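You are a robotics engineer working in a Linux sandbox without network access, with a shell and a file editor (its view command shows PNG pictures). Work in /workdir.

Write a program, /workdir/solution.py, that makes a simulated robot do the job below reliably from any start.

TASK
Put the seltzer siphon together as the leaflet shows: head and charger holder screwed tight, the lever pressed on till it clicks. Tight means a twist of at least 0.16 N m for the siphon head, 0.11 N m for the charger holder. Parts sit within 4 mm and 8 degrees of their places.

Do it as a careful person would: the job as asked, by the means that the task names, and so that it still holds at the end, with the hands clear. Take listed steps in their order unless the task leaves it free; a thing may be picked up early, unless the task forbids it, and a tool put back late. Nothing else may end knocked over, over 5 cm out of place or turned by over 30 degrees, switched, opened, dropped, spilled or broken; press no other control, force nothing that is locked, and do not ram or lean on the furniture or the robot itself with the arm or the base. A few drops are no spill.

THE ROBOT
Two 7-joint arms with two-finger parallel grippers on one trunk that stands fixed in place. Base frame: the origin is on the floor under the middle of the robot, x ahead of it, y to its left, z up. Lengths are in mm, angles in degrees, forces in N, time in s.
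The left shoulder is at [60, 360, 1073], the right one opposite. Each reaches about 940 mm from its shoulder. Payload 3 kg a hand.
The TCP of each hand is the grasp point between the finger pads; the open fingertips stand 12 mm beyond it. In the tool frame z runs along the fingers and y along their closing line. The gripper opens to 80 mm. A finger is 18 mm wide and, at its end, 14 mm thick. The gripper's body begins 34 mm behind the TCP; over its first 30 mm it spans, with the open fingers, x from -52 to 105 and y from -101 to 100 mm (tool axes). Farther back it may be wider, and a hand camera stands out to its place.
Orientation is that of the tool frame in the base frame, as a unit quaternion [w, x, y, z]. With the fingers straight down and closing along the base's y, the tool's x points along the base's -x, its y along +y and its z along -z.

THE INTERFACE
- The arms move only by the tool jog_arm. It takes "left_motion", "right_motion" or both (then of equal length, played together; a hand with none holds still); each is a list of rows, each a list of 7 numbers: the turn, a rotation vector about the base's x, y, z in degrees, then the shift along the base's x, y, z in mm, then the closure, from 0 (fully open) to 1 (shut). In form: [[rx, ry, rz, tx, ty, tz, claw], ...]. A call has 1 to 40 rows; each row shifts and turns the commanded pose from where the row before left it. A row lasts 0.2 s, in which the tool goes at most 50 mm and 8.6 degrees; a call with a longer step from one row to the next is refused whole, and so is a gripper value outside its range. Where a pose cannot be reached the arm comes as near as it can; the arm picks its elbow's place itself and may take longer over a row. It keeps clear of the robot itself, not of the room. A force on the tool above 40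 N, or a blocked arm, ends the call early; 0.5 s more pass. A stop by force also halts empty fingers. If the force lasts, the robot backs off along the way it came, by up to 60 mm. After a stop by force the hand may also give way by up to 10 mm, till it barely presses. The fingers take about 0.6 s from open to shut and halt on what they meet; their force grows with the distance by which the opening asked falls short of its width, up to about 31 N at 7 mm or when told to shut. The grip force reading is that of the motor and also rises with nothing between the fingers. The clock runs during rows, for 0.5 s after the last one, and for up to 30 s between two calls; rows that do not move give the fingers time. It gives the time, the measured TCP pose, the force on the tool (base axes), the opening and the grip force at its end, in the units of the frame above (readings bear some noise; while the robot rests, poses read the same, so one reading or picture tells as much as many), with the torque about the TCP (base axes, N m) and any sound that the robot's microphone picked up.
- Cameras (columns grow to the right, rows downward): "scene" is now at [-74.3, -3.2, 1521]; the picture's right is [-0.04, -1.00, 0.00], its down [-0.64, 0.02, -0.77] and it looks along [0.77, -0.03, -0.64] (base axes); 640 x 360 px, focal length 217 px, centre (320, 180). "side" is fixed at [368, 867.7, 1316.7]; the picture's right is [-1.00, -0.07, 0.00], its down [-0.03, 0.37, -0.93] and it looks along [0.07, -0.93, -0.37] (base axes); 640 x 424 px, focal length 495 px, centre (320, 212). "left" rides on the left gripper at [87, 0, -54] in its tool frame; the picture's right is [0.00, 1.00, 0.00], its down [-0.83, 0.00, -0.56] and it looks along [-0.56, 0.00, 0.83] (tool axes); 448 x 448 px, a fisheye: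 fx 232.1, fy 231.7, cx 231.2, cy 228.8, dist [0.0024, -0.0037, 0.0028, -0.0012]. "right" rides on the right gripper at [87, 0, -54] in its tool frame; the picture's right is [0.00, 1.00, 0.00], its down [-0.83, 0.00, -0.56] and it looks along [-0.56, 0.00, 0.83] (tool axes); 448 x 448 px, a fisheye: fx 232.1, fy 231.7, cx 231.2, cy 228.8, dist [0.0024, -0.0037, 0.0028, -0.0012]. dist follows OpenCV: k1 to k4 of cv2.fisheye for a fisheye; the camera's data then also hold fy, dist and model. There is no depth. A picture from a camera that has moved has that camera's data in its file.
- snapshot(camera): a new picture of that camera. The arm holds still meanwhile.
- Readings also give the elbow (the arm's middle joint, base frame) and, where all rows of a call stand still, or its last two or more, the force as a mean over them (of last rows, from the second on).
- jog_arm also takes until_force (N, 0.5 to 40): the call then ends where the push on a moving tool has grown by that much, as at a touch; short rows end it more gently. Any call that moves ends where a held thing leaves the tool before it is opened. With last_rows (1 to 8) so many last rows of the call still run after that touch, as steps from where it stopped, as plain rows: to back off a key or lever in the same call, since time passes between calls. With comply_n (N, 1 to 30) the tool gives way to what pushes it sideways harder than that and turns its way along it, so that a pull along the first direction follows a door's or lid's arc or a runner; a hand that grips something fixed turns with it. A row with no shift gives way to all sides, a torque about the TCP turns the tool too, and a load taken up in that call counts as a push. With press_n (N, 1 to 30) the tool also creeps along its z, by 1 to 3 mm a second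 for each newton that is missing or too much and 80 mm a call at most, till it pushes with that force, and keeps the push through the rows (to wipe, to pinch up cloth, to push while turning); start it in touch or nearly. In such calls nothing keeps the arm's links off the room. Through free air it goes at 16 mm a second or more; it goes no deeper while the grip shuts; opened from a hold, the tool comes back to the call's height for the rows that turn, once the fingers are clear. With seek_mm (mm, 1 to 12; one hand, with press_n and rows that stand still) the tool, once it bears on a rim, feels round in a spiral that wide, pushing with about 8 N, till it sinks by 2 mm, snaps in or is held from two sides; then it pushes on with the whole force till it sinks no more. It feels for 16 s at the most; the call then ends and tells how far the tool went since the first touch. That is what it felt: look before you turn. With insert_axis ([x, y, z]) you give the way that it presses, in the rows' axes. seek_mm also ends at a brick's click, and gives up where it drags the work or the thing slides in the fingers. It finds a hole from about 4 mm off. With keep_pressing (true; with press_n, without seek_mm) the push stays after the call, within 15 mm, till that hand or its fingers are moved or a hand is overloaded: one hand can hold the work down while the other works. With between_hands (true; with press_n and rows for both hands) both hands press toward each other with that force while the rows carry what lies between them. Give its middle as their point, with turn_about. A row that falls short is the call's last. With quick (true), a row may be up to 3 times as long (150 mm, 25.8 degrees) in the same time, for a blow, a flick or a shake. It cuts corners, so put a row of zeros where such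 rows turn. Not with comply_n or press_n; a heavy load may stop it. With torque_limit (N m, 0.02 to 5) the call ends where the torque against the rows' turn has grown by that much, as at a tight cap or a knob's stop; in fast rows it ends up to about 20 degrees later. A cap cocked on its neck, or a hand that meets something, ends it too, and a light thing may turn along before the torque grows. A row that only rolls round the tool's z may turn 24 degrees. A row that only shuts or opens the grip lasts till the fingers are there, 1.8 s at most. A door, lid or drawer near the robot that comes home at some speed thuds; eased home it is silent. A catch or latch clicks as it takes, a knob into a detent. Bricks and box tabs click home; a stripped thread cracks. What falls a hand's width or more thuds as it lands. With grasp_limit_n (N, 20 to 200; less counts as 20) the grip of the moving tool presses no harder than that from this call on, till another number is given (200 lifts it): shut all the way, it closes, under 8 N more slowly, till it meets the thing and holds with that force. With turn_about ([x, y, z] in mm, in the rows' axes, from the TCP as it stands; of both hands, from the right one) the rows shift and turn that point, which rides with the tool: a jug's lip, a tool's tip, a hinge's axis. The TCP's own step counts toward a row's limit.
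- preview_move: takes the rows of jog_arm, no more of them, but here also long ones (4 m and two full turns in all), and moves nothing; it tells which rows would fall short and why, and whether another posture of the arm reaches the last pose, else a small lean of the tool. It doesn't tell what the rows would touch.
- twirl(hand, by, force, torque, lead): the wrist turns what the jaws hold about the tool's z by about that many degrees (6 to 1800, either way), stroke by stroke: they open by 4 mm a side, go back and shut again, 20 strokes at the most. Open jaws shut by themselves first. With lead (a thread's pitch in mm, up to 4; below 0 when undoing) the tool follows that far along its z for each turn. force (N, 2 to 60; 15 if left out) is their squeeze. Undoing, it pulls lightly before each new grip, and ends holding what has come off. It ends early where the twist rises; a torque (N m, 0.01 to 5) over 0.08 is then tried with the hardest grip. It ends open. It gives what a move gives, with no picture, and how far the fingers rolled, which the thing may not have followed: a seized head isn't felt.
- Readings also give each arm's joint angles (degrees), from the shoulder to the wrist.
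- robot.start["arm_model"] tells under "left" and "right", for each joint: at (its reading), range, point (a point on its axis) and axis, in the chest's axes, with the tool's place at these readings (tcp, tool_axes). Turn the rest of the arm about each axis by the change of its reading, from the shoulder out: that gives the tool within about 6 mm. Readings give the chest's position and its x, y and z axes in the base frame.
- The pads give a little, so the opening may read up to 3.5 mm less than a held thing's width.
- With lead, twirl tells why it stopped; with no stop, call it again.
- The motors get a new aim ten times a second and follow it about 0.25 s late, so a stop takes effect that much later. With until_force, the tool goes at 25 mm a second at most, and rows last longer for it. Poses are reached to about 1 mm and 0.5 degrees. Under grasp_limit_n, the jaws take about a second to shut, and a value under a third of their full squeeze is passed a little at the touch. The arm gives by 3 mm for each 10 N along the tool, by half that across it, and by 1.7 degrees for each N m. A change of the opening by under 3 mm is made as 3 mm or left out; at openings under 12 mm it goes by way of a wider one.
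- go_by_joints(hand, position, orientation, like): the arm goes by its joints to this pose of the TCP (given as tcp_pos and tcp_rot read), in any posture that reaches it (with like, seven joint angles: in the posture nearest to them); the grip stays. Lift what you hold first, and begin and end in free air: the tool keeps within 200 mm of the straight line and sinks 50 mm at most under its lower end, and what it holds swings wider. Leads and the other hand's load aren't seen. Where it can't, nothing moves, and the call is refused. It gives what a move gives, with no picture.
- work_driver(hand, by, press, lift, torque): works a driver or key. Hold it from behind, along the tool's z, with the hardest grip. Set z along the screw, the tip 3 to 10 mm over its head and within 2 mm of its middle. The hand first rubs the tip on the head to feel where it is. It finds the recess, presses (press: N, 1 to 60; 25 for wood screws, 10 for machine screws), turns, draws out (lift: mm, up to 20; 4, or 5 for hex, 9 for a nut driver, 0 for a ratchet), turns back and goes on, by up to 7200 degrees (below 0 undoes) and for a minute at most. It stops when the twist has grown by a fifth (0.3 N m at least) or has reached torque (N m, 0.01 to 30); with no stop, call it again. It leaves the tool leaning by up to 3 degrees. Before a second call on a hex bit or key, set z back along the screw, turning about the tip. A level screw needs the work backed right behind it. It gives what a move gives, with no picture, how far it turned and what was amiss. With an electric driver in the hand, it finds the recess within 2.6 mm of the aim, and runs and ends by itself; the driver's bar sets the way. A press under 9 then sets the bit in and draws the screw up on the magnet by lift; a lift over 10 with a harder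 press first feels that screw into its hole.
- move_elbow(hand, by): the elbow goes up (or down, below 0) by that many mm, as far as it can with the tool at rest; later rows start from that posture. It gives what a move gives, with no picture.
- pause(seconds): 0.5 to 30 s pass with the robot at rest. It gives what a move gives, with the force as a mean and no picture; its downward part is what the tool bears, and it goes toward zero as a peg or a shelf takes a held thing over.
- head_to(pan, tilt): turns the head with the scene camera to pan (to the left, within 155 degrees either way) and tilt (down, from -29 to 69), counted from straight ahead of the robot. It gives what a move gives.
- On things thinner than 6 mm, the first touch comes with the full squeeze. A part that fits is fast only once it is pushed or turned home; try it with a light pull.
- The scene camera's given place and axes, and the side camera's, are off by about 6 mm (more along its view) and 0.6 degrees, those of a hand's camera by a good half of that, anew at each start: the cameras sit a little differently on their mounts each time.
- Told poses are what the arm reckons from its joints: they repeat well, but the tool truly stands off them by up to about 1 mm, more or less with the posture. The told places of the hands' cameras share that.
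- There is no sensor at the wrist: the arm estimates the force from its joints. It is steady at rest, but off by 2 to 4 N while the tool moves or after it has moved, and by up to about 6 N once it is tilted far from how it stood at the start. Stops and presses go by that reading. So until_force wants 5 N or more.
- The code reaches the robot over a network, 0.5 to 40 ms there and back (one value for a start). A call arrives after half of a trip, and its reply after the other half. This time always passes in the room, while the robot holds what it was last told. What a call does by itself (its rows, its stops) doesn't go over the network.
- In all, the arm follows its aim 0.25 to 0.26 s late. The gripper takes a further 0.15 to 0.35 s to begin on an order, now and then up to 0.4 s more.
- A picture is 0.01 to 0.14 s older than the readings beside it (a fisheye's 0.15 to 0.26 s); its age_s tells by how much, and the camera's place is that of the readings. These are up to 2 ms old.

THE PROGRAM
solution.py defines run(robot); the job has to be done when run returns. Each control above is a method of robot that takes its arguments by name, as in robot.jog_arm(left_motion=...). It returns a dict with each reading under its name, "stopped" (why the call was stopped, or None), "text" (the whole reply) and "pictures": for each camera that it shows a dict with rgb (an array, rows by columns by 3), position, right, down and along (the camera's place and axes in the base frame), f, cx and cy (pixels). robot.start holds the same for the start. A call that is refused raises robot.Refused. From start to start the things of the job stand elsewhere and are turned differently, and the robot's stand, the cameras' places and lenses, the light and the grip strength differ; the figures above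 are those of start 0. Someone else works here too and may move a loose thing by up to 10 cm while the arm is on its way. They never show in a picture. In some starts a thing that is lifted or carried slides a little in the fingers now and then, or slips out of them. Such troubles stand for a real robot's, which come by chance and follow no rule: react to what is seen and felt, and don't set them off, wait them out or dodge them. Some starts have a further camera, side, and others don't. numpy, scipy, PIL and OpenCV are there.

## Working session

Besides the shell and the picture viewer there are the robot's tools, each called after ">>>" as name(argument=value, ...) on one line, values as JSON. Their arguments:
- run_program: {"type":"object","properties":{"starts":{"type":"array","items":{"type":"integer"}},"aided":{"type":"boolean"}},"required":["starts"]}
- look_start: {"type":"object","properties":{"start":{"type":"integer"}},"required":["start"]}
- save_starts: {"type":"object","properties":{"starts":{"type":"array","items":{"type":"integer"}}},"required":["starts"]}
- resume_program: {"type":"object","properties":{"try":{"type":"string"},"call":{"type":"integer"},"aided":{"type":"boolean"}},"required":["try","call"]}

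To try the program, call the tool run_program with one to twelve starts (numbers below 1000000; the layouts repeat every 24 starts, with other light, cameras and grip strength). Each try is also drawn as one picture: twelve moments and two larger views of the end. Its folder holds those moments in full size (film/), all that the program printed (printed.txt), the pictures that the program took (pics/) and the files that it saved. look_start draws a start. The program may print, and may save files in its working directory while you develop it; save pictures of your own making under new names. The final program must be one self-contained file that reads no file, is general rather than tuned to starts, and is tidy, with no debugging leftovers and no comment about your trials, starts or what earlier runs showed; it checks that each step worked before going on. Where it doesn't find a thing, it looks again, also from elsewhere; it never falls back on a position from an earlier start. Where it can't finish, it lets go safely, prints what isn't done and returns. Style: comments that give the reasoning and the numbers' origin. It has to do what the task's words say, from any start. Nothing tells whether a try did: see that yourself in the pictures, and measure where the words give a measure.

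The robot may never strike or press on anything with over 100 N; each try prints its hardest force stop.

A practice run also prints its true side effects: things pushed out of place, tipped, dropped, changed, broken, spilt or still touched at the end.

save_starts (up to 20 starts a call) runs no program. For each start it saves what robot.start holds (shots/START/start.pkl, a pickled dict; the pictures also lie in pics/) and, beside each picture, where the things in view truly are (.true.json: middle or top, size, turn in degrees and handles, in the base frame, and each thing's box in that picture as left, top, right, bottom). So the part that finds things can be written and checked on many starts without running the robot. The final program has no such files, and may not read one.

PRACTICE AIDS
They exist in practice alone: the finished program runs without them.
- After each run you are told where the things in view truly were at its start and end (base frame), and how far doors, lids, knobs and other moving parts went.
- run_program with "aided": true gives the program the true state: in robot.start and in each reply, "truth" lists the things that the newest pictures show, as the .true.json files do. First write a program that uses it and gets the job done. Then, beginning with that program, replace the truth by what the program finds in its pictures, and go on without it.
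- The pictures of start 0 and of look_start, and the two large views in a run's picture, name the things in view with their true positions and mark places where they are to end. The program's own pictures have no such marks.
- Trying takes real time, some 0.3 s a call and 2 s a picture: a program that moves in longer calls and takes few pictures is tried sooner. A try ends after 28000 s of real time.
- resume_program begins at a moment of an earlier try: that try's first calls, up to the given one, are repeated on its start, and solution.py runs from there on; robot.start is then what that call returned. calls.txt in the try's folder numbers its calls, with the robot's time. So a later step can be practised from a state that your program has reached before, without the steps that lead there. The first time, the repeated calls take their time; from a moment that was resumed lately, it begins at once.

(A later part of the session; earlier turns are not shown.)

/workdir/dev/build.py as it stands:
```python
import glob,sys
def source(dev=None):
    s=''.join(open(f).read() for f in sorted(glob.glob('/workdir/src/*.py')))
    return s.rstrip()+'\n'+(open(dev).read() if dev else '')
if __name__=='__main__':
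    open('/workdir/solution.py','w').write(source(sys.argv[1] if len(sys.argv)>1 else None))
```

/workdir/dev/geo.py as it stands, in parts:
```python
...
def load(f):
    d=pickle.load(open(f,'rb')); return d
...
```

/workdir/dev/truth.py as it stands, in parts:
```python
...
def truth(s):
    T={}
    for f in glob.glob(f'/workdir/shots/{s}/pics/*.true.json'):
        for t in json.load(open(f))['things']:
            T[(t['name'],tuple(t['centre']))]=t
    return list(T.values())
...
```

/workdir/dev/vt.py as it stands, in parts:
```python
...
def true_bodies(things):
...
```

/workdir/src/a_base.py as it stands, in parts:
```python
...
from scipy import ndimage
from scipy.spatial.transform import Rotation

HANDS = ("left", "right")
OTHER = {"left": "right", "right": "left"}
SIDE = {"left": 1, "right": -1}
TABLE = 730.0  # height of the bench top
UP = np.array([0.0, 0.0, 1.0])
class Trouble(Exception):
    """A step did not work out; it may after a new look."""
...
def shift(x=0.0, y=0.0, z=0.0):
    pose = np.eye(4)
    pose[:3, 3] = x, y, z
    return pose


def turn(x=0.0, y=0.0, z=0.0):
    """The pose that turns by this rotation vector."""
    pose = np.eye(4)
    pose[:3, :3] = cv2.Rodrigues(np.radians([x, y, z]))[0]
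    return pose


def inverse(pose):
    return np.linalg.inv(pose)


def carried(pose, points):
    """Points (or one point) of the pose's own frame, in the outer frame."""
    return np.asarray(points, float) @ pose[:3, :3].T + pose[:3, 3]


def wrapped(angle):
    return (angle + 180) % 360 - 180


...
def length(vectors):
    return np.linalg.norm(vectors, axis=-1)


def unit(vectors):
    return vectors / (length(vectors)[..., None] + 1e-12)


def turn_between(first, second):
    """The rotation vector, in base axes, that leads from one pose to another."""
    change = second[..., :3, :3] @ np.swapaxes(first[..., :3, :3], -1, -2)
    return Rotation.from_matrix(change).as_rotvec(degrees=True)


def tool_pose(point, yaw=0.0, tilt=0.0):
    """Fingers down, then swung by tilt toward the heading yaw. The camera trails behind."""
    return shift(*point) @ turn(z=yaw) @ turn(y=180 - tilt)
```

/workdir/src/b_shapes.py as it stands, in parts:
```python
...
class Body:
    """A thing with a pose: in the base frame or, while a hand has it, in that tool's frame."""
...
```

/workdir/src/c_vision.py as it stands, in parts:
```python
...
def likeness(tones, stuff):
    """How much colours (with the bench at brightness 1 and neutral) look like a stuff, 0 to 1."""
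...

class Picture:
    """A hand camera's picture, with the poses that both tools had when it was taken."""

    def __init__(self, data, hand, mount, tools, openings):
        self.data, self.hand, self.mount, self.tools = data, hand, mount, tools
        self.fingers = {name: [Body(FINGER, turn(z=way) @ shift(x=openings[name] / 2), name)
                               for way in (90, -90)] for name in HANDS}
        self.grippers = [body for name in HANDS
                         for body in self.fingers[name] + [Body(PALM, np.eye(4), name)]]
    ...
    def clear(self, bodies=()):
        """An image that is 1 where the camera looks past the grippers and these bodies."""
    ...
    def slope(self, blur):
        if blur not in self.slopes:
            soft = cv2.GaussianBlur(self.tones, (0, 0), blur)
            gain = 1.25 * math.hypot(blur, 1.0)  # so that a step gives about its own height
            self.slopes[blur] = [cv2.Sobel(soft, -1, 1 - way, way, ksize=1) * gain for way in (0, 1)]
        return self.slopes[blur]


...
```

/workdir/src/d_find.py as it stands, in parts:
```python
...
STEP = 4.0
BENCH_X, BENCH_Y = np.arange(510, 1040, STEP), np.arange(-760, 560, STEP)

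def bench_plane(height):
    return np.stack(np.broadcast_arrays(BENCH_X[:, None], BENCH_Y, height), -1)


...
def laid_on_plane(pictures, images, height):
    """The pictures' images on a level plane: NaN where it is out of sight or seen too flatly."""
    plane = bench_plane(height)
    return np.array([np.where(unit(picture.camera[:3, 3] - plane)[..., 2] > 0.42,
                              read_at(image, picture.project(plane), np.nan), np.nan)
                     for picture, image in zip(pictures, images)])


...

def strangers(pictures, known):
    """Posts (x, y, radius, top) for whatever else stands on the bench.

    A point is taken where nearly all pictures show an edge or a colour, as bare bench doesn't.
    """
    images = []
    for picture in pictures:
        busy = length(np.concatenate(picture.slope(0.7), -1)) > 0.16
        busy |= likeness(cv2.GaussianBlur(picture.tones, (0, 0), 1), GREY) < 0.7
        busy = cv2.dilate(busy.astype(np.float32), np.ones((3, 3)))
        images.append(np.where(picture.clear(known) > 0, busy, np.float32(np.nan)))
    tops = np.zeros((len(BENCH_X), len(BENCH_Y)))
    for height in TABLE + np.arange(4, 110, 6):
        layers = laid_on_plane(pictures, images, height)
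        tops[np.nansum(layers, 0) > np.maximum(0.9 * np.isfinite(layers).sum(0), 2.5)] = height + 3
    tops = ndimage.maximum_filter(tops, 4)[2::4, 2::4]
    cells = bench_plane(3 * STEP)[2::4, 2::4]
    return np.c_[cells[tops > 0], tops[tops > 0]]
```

```bash
cd /workdir && python3 - <<'E'
f='/workdir/src/d_find.py'; s=open(f).read()
a=s.index('def strangers(')
s=s[:a]+'''def front_edge(pictures):
    """The x at which the bench begins: the strongest line across its plane, near the robot."""
    layers = laid_on_plane(pictures, [picture.tones[..., 0] for picture in pictures], TABLE)
    steps = np.clip(layers[:, 2:] - layers[:, :-2], -0.2, 0.2)[:, BENCH_X[1:-1] < 680]
    lines = np.nansum(steps, (0, 2)) / (np.isfinite(steps).sum((0, 2)) + 200)
    return BENCH_X[1 + abs(lines).argmax()]


def strangers(pictures, known, edge):
    """Points that fill whatever else stands on the bench, and some of the air around it.

    A point is taken where nearly all pictures show an edge or a colour, as bare bench doesn't.
    """
    images = []
    for picture in pictures:
        busy = length(np.concatenate(picture.slope(0.7), -1)) > 0.16
        busy |= likeness(cv2.GaussianBlur(picture.tones, (0, 0), 1), GREY) < 0.7
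        busy = cv2.dilate(busy.astype(np.float32), np.ones((3, 3)))
        images.append(np.where(picture.clear(known) > 0, busy, np.float32(np.nan)))
    heights, taken = TABLE + np.arange(4, 100, 6), []
    for height in heights:
        layers = laid_on_plane(pictures, images, height)
        taken.append(np.nansum(layers, 0) > np.maximum(0.9 * np.isfinite(layers).sum(0), 1.5))
    lumps = ndimage.label(np.array(taken) & (BENCH_X[:, None] > edge + 30), np.ones((3, 3, 3)))[0]
    real = (lumps > 0) & (np.bincount(lumps.ravel()) > 40)[lumps]  # smaller lumps are chance
    points = np.array([bench_plane(height) for height in heights])[real]
    return np.unique(np.round(points / 8), axis=0) * 8

'''
s=s.replace("np.arange(510, 1040, STEP)","np.arange(450, 1040, STEP)")
open(f,'w').write(s)
E
cat > src/e_arm.py <<'E'

# ---------------------------------------------------------------------------- arms

def spots_of(poses, hand):
    """Tool poses as x, y, z, yaw and two swings. Ways are straight lines in these numbers.

    The last joint spans 328 degrees. The yaw is counted from the middle of that span, which
    turns with the arm, so that no way leads across the gap.
    """
    poses = np.reshape(poses, (-1, 4, 4))
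    turned = Rotation.from_matrix((poses @ turn(y=180))[:, :3, :3])
    _, _, z, w = turned.as_quat().T
    reach = poses[:, :3, 3] - SHOULDERS[hand]
    middle = np.degrees(np.arctan2(reach[:, 1], reach[:, 0])) - 45 * SIDE[hand]
    yaw = middle + wrapped(np.degrees(2 * np.arctan2(z, w)) - middle)
    swing = (Rotation.from_rotvec(-yaw[:, None] * UP, True) * turned).as_rotvec(True)
    return np.c_[poses[:, :3, 3], yaw, swing[:, :2]]


def poses_at(spots):
    flat = np.reshape(spots, (-1, 6))
    poses = np.tile(np.eye(4), (len(flat), 1, 1))
    poses[:, :3, 3] = flat[:, :3]
    poses[:, :3, :3] = (Rotation.from_rotvec(flat[:, 3:4] * UP, True)
                        * Rotation.from_rotvec(flat[:, [4, 5, 3]] * (1, 1, 0), True)).as_matrix()
    return (poses @ turn(y=180)).reshape(*np.shape(spots)[:-1], 4, 4)


def way_through(spots, step=40.0, swing=7.5):
    """The tool's pose after each row of a move through the spots, at step mm a row."""
    rows = []
    for first, second in zip(spots, spots[1:]):
        change = second - first
        count = max(length(change[:3]) / step, length(change[3:]) / swing, 1)
        rows += list(np.linspace(first, second, math.ceil(count) + 1)[1:])
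    return poses_at(np.array(rows))


def hand_balls(opening):
    """Balls (x, y, z, radius in the tool frame) that fill fingers, gripper, camera and wrist."""
    fingers = [(x, side * (opening / 2 + y), z, radius) for side in (1, -1)
               for x, y, z, radius in ((3, 7, 5, 7), (-3, 7, 5, 7), (0, 9, -4, 8.5),
                                       (0, 14, -14, 8.5), (0, 17, -25, 10))]
    body = [(0, y, z, 22.5) for y in range(-80, 81, 16) for z in (-55, -80)]
    rest = [(-39, 0, -61, 19), (90, 0, -66, 23), (55, 0, -75, 12), (0, 0, -100, 40),
            (0, 0, -140, 48), (0, 0, -190, 52), (0, 0, -240, 52), (-50, 50, -130, 27),
            (-50, -50, -130, 27)]
    return np.array(fingers + body + rest, float)


def placed_balls(poses, balls):
    centres = np.einsum("...ij,bj->...bi", poses[..., :3, :3], balls[:, :3])
    centres += poses[..., None, :3, 3]
    return np.concatenate([centres, np.broadcast_to(balls[:, 3:], centres[..., :1].shape)], -1)


class Arm:
    """Plays moves through on the arm's model, many at a time."""

    def __init__(self, hand, model, chest):
        self.hand, self.zero = hand, np.array(model["at"], float)
        self.limits = np.array(model["range"], float)
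        self.limits[3, 0] = 36  # the elbow is straight at 27 degrees
        self.points = carried(chest, model["point"])
        self.axes = unit(np.array(model["axis"]) @ chest[:3, :3].T)
        self.tool = shift(*model["tcp"])
        self.tool[:3, :3] = np.transpose(model["tool_axes"])
        self.tool = chest @ self.tool
        self.twists = np.zeros((7, 4, 4))
        self.twists[:, :3, :3] = np.cross(np.eye(3), self.axes[:, None])
        self.twists[:, :3, 3] = np.cross(self.points, self.axes)
        # The forearm runs back from the wrist, which is wider along its own hinge.
        self.forearm = np.array([
            [*(self.points[4] - back * self.axes[4] + aside * self.axes[5]), radius]
            for back, aside, radius in [(back, 0, 58) for back in range(0, 400, 55)]
            + [(back, aside, 42) for back in (0, 55, 110, 165) for aside in (-75, 75)]])
        self.home = tool_pose((500, 400 * SIDE[hand], 1090))
        self.home_joints = self.reach(self.home[None], self.zero, self.tool)[0][0]

    def links(self, joints):
        angles = np.radians(joints - self.zero)[..., None, None]
        steps = (np.eye(4) + np.sin(angles) * self.twists
                 + (1 - np.cos(angles)) * (self.twists @ self.twists))
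        return np.stack(list(itertools.accumulate(np.moveaxis(steps, -3, 0), np.matmul)), -3)

    def follow(self, joints, ways):
        """The joints along ways[row, n], and the strain on each way (inf: it can't be gone).

        The robot takes the smallest joint motion that does a row, and so does this.
        """
        joints = np.tile(joints, (ways.shape[1], 1))
        track, lost = [], np.zeros(len(joints), bool)
        for row, goals in enumerate([*ways, ways[-1], ways[-1], ways[-1]]):
            links = self.links(joints)
            tools = links[:, 6] @ self.tool
            axes = np.einsum("nkij,kj->nki", links[..., :3, :3], self.axes)
            pivots = np.einsum("nkij,kj->nki", links[..., :3, :3], self.points) + links[..., :3, 3]
            rates = np.concatenate([np.cross(axes, tools[:, None, :3, 3] - pivots) / 300, axes], 2)
            miss = np.c_[(goals - tools)[:, :3, 3] / 300, np.radians(turn_between(tools, goals))]
            solved = np.linalg.solve(rates.transpose(0, 2, 1) @ rates + 1e-3 * np.eye(6),
                                     miss[..., None])
            joints = joints + np.degrees(rates @ solved)[..., 0]
            lost |= length(miss) > (0.01 if row > len(ways) + 1 else 0.6)
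            track.append(joints)
        track = np.array(track)
        leeway = np.minimum(track - self.limits[:, 0], self.limits[:, 1] - track).min(0)
        strain = (np.maximum(25 - leeway, 0) ** 2).sum(1) / 200
        return track, np.where(lost | (leeway.min(1) < 3), np.inf, strain)

    def reach(self, goals, joints=None, tool=None):
        """The joints at each of the goals and the strain, coming straight from home."""
        first = spots_of(self.home if tool is None else tool, self.hand)
        ways = poses_at(np.linspace(first, spots_of(goals, self.hand), 16)[1:])
        track, strain = self.follow(self.home_joints if joints is None else joints, ways)
        return track[-1], strain

    def balls(self, joints, tools, opening):
        return np.concatenate([placed_balls(tools, hand_balls(opening)),
                               placed_balls(self.links(joints)[..., 4, :, :], self.forearm)], -2)


def gaps(balls, points):
    """The least room between each set of balls[n, :] and the points, up to 40 mm."""
    room = np.full(balls.shape[:-1], 40.0)
    if len(points):
        reach = balls[..., 3:] + 40
        near = ((balls[..., :3] > points.min(0) - reach)
                & (balls[..., :3] < points.max(0) + reach)).all(-1)
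        distance = KDTree(points).query(balls[near][:, :3], distance_upper_bound=100)[0]
        room[near] = np.minimum(distance - balls[near][:, 3], 40)
    return room.min(-1)


def crowding(room):
    """The cost of passing this close: none from 25 mm on, forbidden under 4 mm."""
    return np.where(room < 4, np.inf, (np.maximum(25 - room, 0) / 10) ** 2)


def cloud(bodies):
    return np.vstack([np.empty((0, 3))]
                     + [carried(body.pose, body.shape.points[:900]) for body in bodies])


class Rig:
    """The robot, what it knows of the bench, and moves that keep clear of all that."""

    def __init__(self, robot):
        self.robot, self.now = robot, robot.start
        chest = shift(*self.now["chest position"])
        chest[:3, :3] = np.transpose(self.now["chest axes"])
        self.arms = {hand: Arm(hand, self.now["arm_model"][hand], chest) for hand in HANDS}
        self.closure = {hand: 0.0 for hand in HANDS}
        self.told_mounts = {hand: inverse(self.pose(hand)) @ camera_pose(self.now["pictures"][hand])
                            for hand in HANDS}
        self.mounts = {hand: Body(None, self.told_mounts[hand], hand) for hand in HANDS}
        self.things, self.strangers = {}, np.empty((0, 3))

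    def pose(self, hand):
        pose = shift(*self.now[hand + "_tcp_pos"])
        pose[:3, :3] = Rotation.from_quat(np.roll(self.now[hand + "_tcp_rot"], -1)).as_matrix()
        return pose

    def joints(self, hand):
        return np.array(self.now[hand + "_joint angles"], float)

    def opening(self, hand):
        return self.now[hand + "_opening"]

    def held(self, hand):
        return next((body for body in self.things.values() if body.hand == hand), None)

    def standing(self, *apart):
        return [body for body in self.things.values() if body.hand is None and body not in apart]

    def look(self, *hands):
        """A picture from each of these hands. They share the bodies that stand for the tools."""
        tools = {hand: Body(None, self.pose(hand)) for hand in HANDS}
        shots = {hand: self.robot.snapshot(camera=hand)["pictures"][hand] for hand in hands}
        for hand in hands:  # a camera's pose is told with more digits than the tool's
            tools[hand].pose = camera_pose(shots[hand]) @ inverse(self.told_mounts[hand])
        openings = {hand: self.opening(hand) for hand in HANDS}
        return [Picture(shots[hand], hand, self.mounts[hand], tools, openings) for hand in hands]

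    def jog(self, hand, way, rest=0, **options):
        """Goes through the poses, one a row, then rests for some rows. Returns why it stopped."""
        poses = np.array([self.pose(hand), *way])
        rows = np.zeros((len(way) + rest, 7))
        if len(way):
            rows[:len(way), :6] = np.c_[turn_between(poses[:-1], poses[1:]),
                                        np.diff(poses[:, :3, 3], axis=0)]
        rows[:, 6] = self.closure[hand]
        for first in range(0, len(rows), 40):
            self.now = self.robot.jog_arm(**{hand + "_motion": rows[first:first + 40].tolist()},
                                          **options)
            if self.now["stopped"]:
                break
        return self.now["stopped"]

    def slide(self, hand, goal, step=15.0, swing=7.5, **options):
        """Straight to the goal. 15 mm a row keeps a chance knock under about 50 N."""
        way = way_through(spots_of([self.pose(hand), goal], hand), step, swing)
        return self.jog(hand, way, **options)

    def rise(self, hand, by, step=15.0, **options):
        return self.slide(hand, shift(z=by) @ self.pose(hand), step, **options)

    def grip(self, hand, opening):
        self.closure[hand] = 1 - min(opening, 80) / 80
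        self.jog(hand, [], rest=3)

    def cost(self, hand, joints, tools, opening, aim=(), load=None):
        """How crowded the arm is in each of these states. It may come 8 mm closer to its aim."""
        balls = self.arms[hand].balls(joints, tools, opening)
        room = (balls[..., 2] - balls[..., 3]).min(-1) - TABLE
        cost = np.where(room < 1, np.inf, 0.0) + crowding(gaps(balls, cloud(aim)) * 2 + 8) / 2
        cost += crowding((balls[:, 10:, 2] - balls[:, 10:, 3]).min(-1) - TABLE) / 2
        if load is not None:
            points = carried(load.pose, load.shape.points[:120])
            balls = np.hstack([balls, placed_balls(tools, np.c_[points, np.zeros(len(points))])])
        cost += crowding(gaps(balls, cloud(self.standing(*aim))))
        # Strange things are known only roughly and taken too large, so they forbid nothing.
        cost += (np.clip(20 - gaps(balls, self.strangers), 0, 40) / 12) ** 2
        other = OTHER[hand]
        theirs = self.arms[other].balls(self.joints(other), self.pose(other), self.opening(other))
        apart = cdist(balls[..., :3].reshape(-1, 3), theirs[:, :3]) - theirs[:, 3]
        return cost + crowding((apart.min(1).reshape(balls.shape[:2]) - balls[..., 3]).min(1) - 15)

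    def rate(self, hand, tools, opening, aim=(), back=(0, 0, 0)):
        """The cost of having the tool at each of these poses, and drawn back from there."""
        total = np.zeros(len(tools))
        for share in (0, 1) if np.any(back) else (0,):
            alive = np.flatnonzero(np.isfinite(total))
            poses = np.array(tools)
            poses[:, :3, 3] += share * np.asarray(back)
            if len(alive):
                joints, cost = self.arms[hand].reach(poses[alive])
                fine = np.isfinite(cost)
                if fine.any():
                    cost[fine] += self.cost(hand, joints[fine], poses[alive][fine], opening, aim)
                total[alive] = np.maximum(total[alive], cost)
        return total

    def ways(self, hand, goal):
        """Ways to the goal: straight, round a side or over the top; the shortest first."""
        first, last = spots_of([self.pose(hand), goal], hand)
        aside = np.r_[unit(np.cross(last[:3] - first[:3], UP)), 0, 0, 0]
        routes = [[first, last]] + [[first, (first + last) / 2 + by * aside, last]
                                    for by in (-140, -70, 70, 140)]
        for lift, inward, swing in itertools.product(range(0, 330, 45), (0, 0.12), (1, 0.4)):
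            corners = np.array([first, last]) * [1, 1, 1, 1, swing, swing]
            corners[:, :3] += inward * (SHOULDERS[hand] - corners[:, :3])
            corners[:, 2] = max(first[2], last[2]) + lift
            if corners[0, 2] < 1220 or not lift:
                routes.append([first, *corners, last])
        return sorted((way_through(route) for route in routes), key=len)

    def travel(self, hand, goal, aim=(), rest=0):
        """To the goal through free air."""
        arm, best, least = self.arms[hand], None, np.inf
        for way in self.ways(hand, goal):
            if len(way) / 12 > least:
                break
            fine = way_through(spots_of([self.pose(hand), *way], hand), 21, 5)
            track, strain = arm.follow(self.joints(hand), fine[:, None])
            cost = strain[0] + len(way) / 12
            if cost < least:
                crowded = self.cost(hand, track[:len(fine), 0], fine,
                                    max(self.opening(hand), 80 * (1 - self.closure[hand])),
                                    aim, self.held(hand))
                cost += crowded.max() - min(max(crowded[0], crowded[-1]), 9)
            if cost < least:
                best, least = way, cost
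        if best is None:
            raise Trouble(f"no free way for the {hand} hand")
        stopped = self.jog(hand, best, rest)
        if stopped or length(self.pose(hand)[:3, 3] - goal[:3, 3]) > 6:
            raise Trouble(f"the {hand} hand didn't arrive: {stopped or 'it fell short'}")

    def park(self, hand):
        arm = self.arms[hand]
        if abs(self.pose(hand) - arm.home).max() > 5:
            self.travel(hand, arm.home)
        # The elbow wanders from move to move, and the plans start from the home posture.
        if abs(self.joints(hand) - arm.home_joints).max() > 20 and not self.held(hand):
            self.now = self.robot.go_by_joints(
                hand=hand, position=arm.home[:3, 3].tolist(), orientation=[0, 0, 1, 0],
                like=arm.home_joints.tolist())

E
python3 - <<'E'
f='/workdir/src/a_base.py'; s=open(f).read()
s=s.replace("from scipy.spatial.transform","from scipy.spatial import KDTree\nfrom scipy.spatial.distance import cdist\nfrom scipy.spatial.transform")
s=s.replace('TABLE = 730.0','SHOULDERS = {hand: np.array([60.0, 360.0 * SIDE[hand], 1073.0]) for hand in HANDS}\nTABLE = 730.0')
open(f,'w').write(s)
f='/workdir/src/c_vision.py'; s=open(f).read()
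s=s.replace('class Picture:','''def camera_pose(data):
    pose = shift(*data["position"])
    pose[:3, :3] = Rotation.from_matrix(
        np.c_[data["right"], data["down"], data["along"]]).as_matrix()
    return pose


class Picture:''')
open(f,'w').write(s)
E
cd dev && cat > t11.py <<'E'
from vt import *
class Fake:
    def __init__(s,n): s.start=pickle.load(open(f'/workdir/shots/{n}/start.pkl','rb'))
if __name__=='__main__':
    R=Rig(Fake(12)); R.things=true_bodies(truth(12))
    for h in HANDS: print(R.arms[h].home_joints,R.arms[h].limits.tolist())
    b=R.things['bottle']
    for h in HANDS:
      for tilt in (60,75):
        yaws=np.arange(0,130,15)*-SIDE[h]
        T=np.array([tool_pose(b.pose[:3,3]+[0,0,96],y,tilt)@shift(z=-6) for y in yaws])
        t=time.time(); j,st=R.arms[h].reach(T); print(h,tilt,st,R.rate(h,T,80,[b]),round(time.time()-t,2)); print(j[[2,4,6]].round())
E
python3 t11.py
```

```text
[  3.91 -19.39  -8.48 136.28  -3.15  62.94  -2.64] [[-164.0, 164.0], [-99.0, 99.0], [-164.0, 164.0], [36.0, 174.0], [-164.0, 164.0], [-33.0, 179.0], [-209.0, 119.0]]
[ -0.31 -19.17  -4.49 136.23  -1.66  62.9   -3.83] [[-164.0, 164.0], [-99.0, 99.0], [-164.0, 164.0], [36.0, 174.0], [-164.0, 164.0], [-33.0, 179.0], [-209.0, 119.0]]
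left 60 [inf inf inf inf  0.  0.  0.  0.  0.] [inf inf inf inf inf inf inf inf inf] 0.01
[[   4.   48.   34.  104. -158.   30.  138.]
 [  28.   41.    8.  102.  132.   27. -154.]
 [  28.   44.    0.   98.   91.   50. -135.]]
left 75 [ inf  inf  inf  inf 0.31 0.03 0.02 0.01 0.  ] [inf inf inf inf inf inf inf inf inf] 0.01
[[  46.   62.   -8.  105.   12.  -61.    4.]
 [  42.   42.  -11.  109.  145.   53. -157.]
 [  38.   50.  -17.   98.  111.   72. -143.]]
right 60 [ inf  inf  inf 0.37 0.01 0.   0.   0.   0.  ] [ inf  inf  inf 1.88 1.38 1.4  1.51 1.41 4.55] 0.01
[[  10.   49.   18.  126.   -1.  -53.  -15.]
 [  28.   33.   -6.  118.  124.   42. -150.]
 [  23.   39.   -8.  109.   88.   61. -142.]]
right 75 [ inf  inf  inf  inf 0.11 0.06 0.03 0.02 0.  ] [ inf  inf  inf  inf 2.33 2.28 3.72  inf 6.3 ] 0.01
[[  32.   58.   -7.  119.   -3.  -72.    7.]
 [  46.   40.  -29.  123.  138.   70. -152.]
 [  30.   46.  -21.  107.  102.   83. -148.]]
```

```bash
cd /workdir && ls -la . src dev && wc -l src/* && cat src/a_base.py src/b_shapes.py
```

```text
.:
total 40
drwxr-xr-x  8 agent agent 4096 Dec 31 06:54 .
drwxr-xr-x 22 root  root  4096 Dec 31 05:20 ..
drwxr-xr-x  2 agent agent 4096 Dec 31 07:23 dev
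drwxr-xr-x  2 agent agent 4096 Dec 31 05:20 pics
drwxr-xr-x 41 agent agent 4096 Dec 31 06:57 runs
drwxr-xr-x 26 agent agent 4096 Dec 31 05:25 shots
-rw-r--r--  1 agent agent 3811 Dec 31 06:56 solution.py
drwxr-xr-x  2 agent agent 4096 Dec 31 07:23 src
drwxr-xr-x  3 agent agent 4096 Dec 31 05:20 start0

dev:
total 3456
drwxr-xr-x 2 agent agent    4096 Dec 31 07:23 .
drwxr-xr-x 8 agent agent    4096 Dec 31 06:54 ..
-rw-r--r-- 1 agent agent     295 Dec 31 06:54 build.py
-rw-r--r-- 1 agent agent     699 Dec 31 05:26 e1.py
-rw-r--r-- 1 agent agent    1998 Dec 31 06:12 e10.py
-rw-r--r-- 1 agent agent    2502 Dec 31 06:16 e11.py
-rw-r--r-- 1 agent agent    2483 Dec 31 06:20 e12.py
-rw-r--r-- 1 agent agent    2232 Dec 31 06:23 e13.py
-rw-r--r-- 1 agent agent    1181 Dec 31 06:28 e14.py
-rw-r--r-- 1 agent agent     573 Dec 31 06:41 e15.py
-rw-r--r-- 1 agent agent    1006 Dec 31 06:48 e16.py
-rw-r--r-- 1 agent agent     405 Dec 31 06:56 e17.py
-rw-r--r-- 1 agent agent    1140 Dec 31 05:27 e2.py
-rw-r--r-- 1 agent agent    2042 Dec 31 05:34 e3.py
-rw-r--r-- 1 agent agent    1326 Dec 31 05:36 e4.py
-rw-r--r-- 1 agent agent     474 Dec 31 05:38 e5.py
-rw-r--r-- 1 agent agent     863 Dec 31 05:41 e6.py
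-rw-r--r-- 1 agent agent     939 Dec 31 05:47 e7.py
-rw-r--r-- 1 agent agent     890 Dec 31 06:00 e8.py
-rw-r--r-- 1 agent agent     550 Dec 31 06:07 e9.py
-rw-r--r-- 1 agent agent    1861 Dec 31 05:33 geo.py
-rw-r--r-- 1 agent agent    1850 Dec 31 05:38 kin.py
-rw-r--r-- 1 agent agent  100519 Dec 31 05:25 layouts.png
-rw-r--r-- 1 agent agent    3406 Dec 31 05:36 lib0.py
-rw-r--r-- 1 agent agent    1177 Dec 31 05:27 mont.py
-rwxr-xr-x 1 agent agent     188 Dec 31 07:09 par.sh
-rw-r--r-- 1 agent agent    1649 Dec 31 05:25 plot_layouts.py
-rw-r--r-- 1 agent agent     949 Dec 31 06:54 t1.py
-rw-r--r-- 1 agent agent    1029 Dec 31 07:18 t10.py
-rw-r--r-- 1 agent agent     605 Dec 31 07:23 t11.py
-rw-r--r-- 1 agent agent     974 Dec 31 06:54 t2.py
-rw-r--r-- 1 agent agent    2345 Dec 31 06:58 t3.py
-rw-r--r-- 1 agent agent     904 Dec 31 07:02 t4.py
-rw-r--r-- 1 agent agent    1148 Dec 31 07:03 t5.py
-rw-r--r-- 1 agent agent    2149 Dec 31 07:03 t6.py
-rw-r--r-- 1 agent agent     999 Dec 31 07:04 t7.py
-rw-r--r-- 1 agent agent    2172 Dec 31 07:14 t8.py
-rw-r--r-- 1 agent agent     780 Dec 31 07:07 t9.py
-rw-r--r-- 1 agent agent    1039 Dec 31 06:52 t_null.py
-rw-r--r-- 1 agent agent     872 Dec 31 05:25 truth.py
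-rw-r--r-- 1 agent agent 1983907 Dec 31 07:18 v.png
-rw-r--r-- 1 agent agent 1284350 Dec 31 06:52 v2.png
-rw-r--r-- 1 agent agent    3252 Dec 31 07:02 vt.py

src:
total 64
drwxr-xr-x 2 agent agent  4096 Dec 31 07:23 .
drwxr-xr-x 8 agent agent  4096 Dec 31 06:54 ..
-rw-r--r-- 1 agent agent  2525 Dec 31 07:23 a_base.py
-rw-r--r-- 1 agent agent  8514 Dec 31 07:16 b_shapes.py
-rw-r--r-- 1 agent agent 14174 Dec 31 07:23 c_vision.py
-rw-r--r-- 1 agent agent  7708 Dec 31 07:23 d_find.py
-rw-r--r-- 1 agent agent 14870 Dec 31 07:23 e_arm.py
   85 src/a_base.py
  170 src/b_shapes.py
  276 src/c_vision.py
  151 src/d_find.py
  288 src/e_arm.py
  970 total
"""Puts the seltzer siphon together: sleeve, seal, riser tube, head, lever, charger, holder.

Every part has a small solid model. The hand cameras find the parts by colour, and the
outlines of the models are then fitted to the edges in the pictures. Grasps and ways are
chosen by playing them through on a model of the arms. One hand brings a part while the
other watches from the side; for screwing, the other hand holds the bottle.
Lengths are in mm and angles in degrees; a pose is a 4 x 4 matrix.
"""
import itertools
import math

import cv2
import numpy as np
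from scipy import ndimage
from scipy.spatial import KDTree
from scipy.spatial.distance import cdist
from scipy.spatial.transform import Rotation

HANDS = ("left", "right")
OTHER = {"left": "right", "right": "left"}
SIDE = {"left": 1, "right": -1}
SHOULDERS = {hand: np.array([60.0, 360.0 * SIDE[hand], 1073.0]) for hand in HANDS}
TABLE = 730.0  # height of the bench top
UP = np.array([0.0, 0.0, 1.0])


class Trouble(Exception):
    """A step did not work out; it may after a new look."""


# ---------------------------------------------------------------------------- poses

def shift(x=0.0, y=0.0, z=0.0):
    pose = np.eye(4)
    pose[:3, 3] = x, y, z
    return pose


def turn(x=0.0, y=0.0, z=0.0):
    """The pose that turns by this rotation vector."""
    pose = np.eye(4)
    pose[:3, :3] = cv2.Rodrigues(np.radians([x, y, z]))[0]
    return pose


def inverse(pose):
    return np.linalg.inv(pose)


def carried(pose, points):
    """Points (or one point) of the pose's own frame, in the outer frame."""
    return np.asarray(points, float) @ pose[:3, :3].T + pose[:3, 3]


def wrapped(angle):
    return (angle + 180) % 360 - 180


def heading(vector):
    return math.degrees(math.atan2(vector[1], vector[0]))


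def lean(pose):
    """How far the pose's z axis is off the vertical."""
    return math.degrees(math.acos(np.clip(pose[2, 2], -1, 1)))


def length(vectors):
    return np.linalg.norm(vectors, axis=-1)


def unit(vectors):
    return vectors / (length(vectors)[..., None] + 1e-12)


def turn_between(first, second):
    """The rotation vector, in base axes, that leads from one pose to another."""
    change = second[..., :3, :3] @ np.swapaxes(first[..., :3, :3], -1, -2)
    return Rotation.from_matrix(change).as_rotvec(degrees=True)


def tool_pose(point, yaw=0.0, tilt=0.0):
    """Fingers down, then swung by tilt toward the heading yaw. The camera trails behind."""
    return shift(*point) @ turn(z=yaw) @ turn(y=180 - tilt)


# ---------------------------------------------------------------------------- shapes

GREY, BLACK, WHITE, BLUE, RED, BRASS, WOOD = range(7)


class Solid:
    """A polygon (counterclockwise) spun round z or, if a width is given, drawn out along y.

    It carries samples of its edges with the normals of the two faces that meet there. Seen
    from a camera, a sample is on the outline if only one of the two faces the camera.
    """
    FACETS = 48  # the outline of a round piece is then right to 0.2 % of its radius
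    CELL = 0.25

    def __init__(self, stuff, polygon, pose=np.eye(4), width=None):
        self.stuff, self.pose, self.width = stuff, pose, width
        self.undo = inverse(pose)
        corners = np.array(polygon, float)
        self.low = corners.min(0) - 1
        cells = np.round((corners - self.low) / self.CELL).astype(np.int32)
        if width is None:
            cells[corners[:, 0] == 0, 0] = 0
        section = np.zeros(cells.max(0)[::-1] + 5, np.uint8)
        # Shrunk by half a millimetre, so that a ray that grazes the solid passes.
        self.section = cv2.erode(cv2.fillPoly(section, [cells], 1), np.ones((5, 5))) > 0
        sides = np.roll(corners, -1, 0) - corners
        normals = unit(sides[:, ::-1] * [1, -1])
        rows = []
        for corner, side, after, before in zip(corners, sides, normals, np.roll(normals, 1, 0)):
            sharp = before @ side < 0 and before @ after < 0.8
            in_bore = width is None and min(before[0], after[0]) < -0.1
            along = corner + self.spread(length(side))[:, None] * side
            sampler = self.spun if width is None else self.drawn
            rows += sampler(corner, along, unit(side), before, after, (sharp, in_bore, 0))
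        rows = np.vstack([np.hstack(np.broadcast_arrays(*row)) for row in rows]).reshape(-1, 5, 3)
        self.marks = rows[:, 4, :2] > 0
        self.samples = rows[:, :4] @ pose[:3, :3].T  # point, tangent and the two normals
        self.samples[:, 0] += pose[:3, 3]

    @staticmethod
    def spread(span):
        count = math.ceil(span / 2.5)
        return (np.arange(count) + 0.5) / count

    def spun(self, corner, along, tangent, before, after, marks):
        def ring(pair, count, phase=0.0):
            angle = (np.arange(count) + phase) * 2 * np.pi / count
            return np.c_[pair[0] * np.cos(angle), pair[0] * np.sin(angle), np.full(count, pair[1])]

        n = self.FACETS
        rows = [(ring(point, n), ring(tangent, n), ring(after, n, -0.5), ring(after, n, 0.5), 0)
                for point in along if point[0] > 0]
        if corner[0] > 0:
            n = 4 * math.ceil(corner[0] * 0.8)
            rows.append((ring(corner, n), ring((1, 0), n, n / 4), ring(before, n), ring(after, n),
                         marks))
        return rows

    def drawn(self, corner, along, tangent, before, after, marks):
        def lifted(pairs, y=0.0):
            return np.insert(np.atleast_2d(pairs), 1, 0.0, axis=1) + np.outer(y, (0, 1, 0))

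        across = (self.spread(self.width) - 0.5) * self.width
        rows = [(lifted(corner, across), (0, 1, 0), lifted(before), lifted(after), marks)]
        rows += [(lifted(point, across[1::2]), (0, 1, 0), lifted(after), lifted(after), 0)
                 for point in along[1::2]]
        return rows + [(lifted(along, end * self.width / 2), lifted(tangent), lifted(after),
                        (0, end, 0), 1) for end in (-1, 1)]

    def holds(self, points):
        x, y, z = carried(self.undo, points).T
        flat = np.c_[np.hypot(x, y) if self.width is None else x, z]
        cell = np.clip(((flat - self.low) / self.CELL + 0.5).astype(int), 0,
                       np.array(self.section.shape[::-1]) - 1)
        inside = self.section[cell[:, 1], cell[:, 0]]
        return inside if self.width is None else inside & (abs(y) < self.width / 2 - 0.5)


class Shape:
    def __init__(self, *solids, trusted=None):
        self.solids = solids
        samples = np.concatenate([solid.samples for solid in solids])
        self.low, self.high = samples[:, 0].min(0), samples[:, 0].max(0)
        self.middle = (self.low + self.high) / 2
        mixed = np.random.default_rng(0).permutation(len(samples))  # any first few are then fair
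        if trusted:
            mixed = mixed[trusted(samples[mixed, 0])]
        self.samples, self.points = samples[mixed], samples[mixed, 0]
        self.sharp, self.in_bore = np.concatenate([solid.marks for solid in solids])[mixed].T
        self.stuff = np.concatenate([[solid.stuff] * len(solid.marks) for solid in solids])[mixed]

    def hides(self, points, eye):
        """Which of the points have this shape between them and the eye (all in its frame)."""
        rays = unit(eye - points) + 1e-9
        # Only the stretch of a ray inside the bounding box is walked, in steps of 1.2 mm.
        cuts = np.sort([(self.low - points) / rays, (self.high - points) / rays], axis=0)
        enter = np.maximum(cuts[0].max(1), 0)
        leave = np.minimum(cuts[1].min(1), length(eye - points))
        steps = np.arange(0.6, length(self.high - self.low), 1.2)
        ray, step = np.nonzero(steps < (leave - enter)[:, None])
        probes = points[ray] + rays[ray] * (enter[ray] + steps[step])[:, None]
        hidden = np.zeros(len(points), bool)
        for solid in self.solids if len(ray) else ():
            hidden[ray[solid.holds(probes)]] = True
        return hidden


def rod(radius, low, high, bore=0.0):
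    return [(bore, low), (radius, low), (radius, high), (bore, high)]


# The sizes are measured on the parts. Each has its origin on its axis, at the end that
# points down in the finished siphon. The head has its spout along x and its socket along y;
# the lever's bar points along -x, so on the siphon both are turned alike, as in the leaflet.
SOCKET = 40.0
SHAPES = {
    "bottle": Shape(
        Solid(BLUE, [(0, 0), (31, 0), (31, 122), (29, 131), (26, 139), (17, 155), (0, 155)]),
        Solid(GREY, rod(17, 155, 178, 14))),
    "sleeve": Shape(
        Solid(WHITE, [(8, 0), (12.75, 0), (12.75, 55), (16.5, 55), (16.5, 59), (8, 59)])),
    "seal": Shape(Solid(RED, rod(15.5, 0, 5, 5.5))),
    "tube": Shape(
        Solid(GREY, [(0, 0), (4, 0), (4, 159.5), (13.5, 159.5), (13.5, 162), (6, 162), (6, 178),
                     (0, 178)])),
    "head": Shape(
        Solid(BLACK, rod(23.7, 0.7, 11.7, 18)),
        Solid(GREY, [(0, 11.7), (23, 11.7), (23, 37), (20, 47), (14.3, 54), (0, 54)]),
        Solid(BRASS, rod(3.3, 54, 64)),
        Solid(BRASS, [(0, 16), (12, 16), (12, 49.5), (9.75, 49.5), (9.75, 22), (0, 22)],
              shift(y=SOCKET)),
        Solid(GREY, rod(4, 20, 47), shift(z=37) @ turn(y=90)),
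        Solid(GREY, rod(4, 0, 23), shift(46, 0, 37) @ turn(y=146))),
    "lever": Shape(
        Solid(BLACK, [(0, 0), (9.3, 0), (9.3, 14.5), (7.5, 17), (0, 17)]),
        Solid(BLACK, [(-52.5, 0), (-7, 0), (-7, 10), (-52.5, 10)], width=12)),
    "charger": Shape(
        Solid(BRASS, [(0, 0), (4.25, 0), (4.25, 8), (9, 17), (9, 57), (7.5, 61.5), (4, 64.2),
                      (0, 65)])),
    "holder": Shape(
        Solid(BLACK, [(13, 0), (16, 0), (16, 49), (11, 57.5), (0, 57.5), (0, 52), (13, 47)])),
    "rack": Shape(Solid(WOOD, [(-85, 0), (85, 0), (85, 40), (-85, 40)], width=50)),
    "peg": Shape(Solid(WOOD, [(0, 0), (20, 0), (20, 6), (9, 6), (9, 20), (4, 20), (4, 27), (0, 27)])),
}
# A finger, with x outward from the face of its pad and z as in the tool frame. Only the
# outer part of the black pad has edges that show against any background.
FINGER = Shape(
    Solid(BLACK, [(0, -4.8), (9, -4.8), (9, 10), (0, 10)], width=18.4),
    Solid(GREY, [(9.2, 10), (9.2, -8), (17, -21), (17, -40), (25, -40), (25, -21), (14, -4),
                 (14, 10)], width=18),
    trusted=lambda points: abs(points[:, 0] - 6) < 3.1)
# The gripper's body, as far as it can get into a camera's way.
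PALM = Shape(Solid(WHITE, [(-22, -105), (22, -105), (22, -33), (-22, -33)], width=204))


class Body:
    """A thing with a pose: in the base frame or, while a hand has it, in that tool's frame."""

    def __init__(self, shape, pose, hand=None):
        self.shape, self.pose, self.hand = shape, pose, hand

    @property
    def middle(self):
        return carried(self.pose, self.shape.middle)

    def covers(self, point):
        """Whether the point lies over or under the body, or within 8 mm of that."""
        return length(carried(self.pose, self.shape.points)[:, :2] - point[:2]).min() < 8
```

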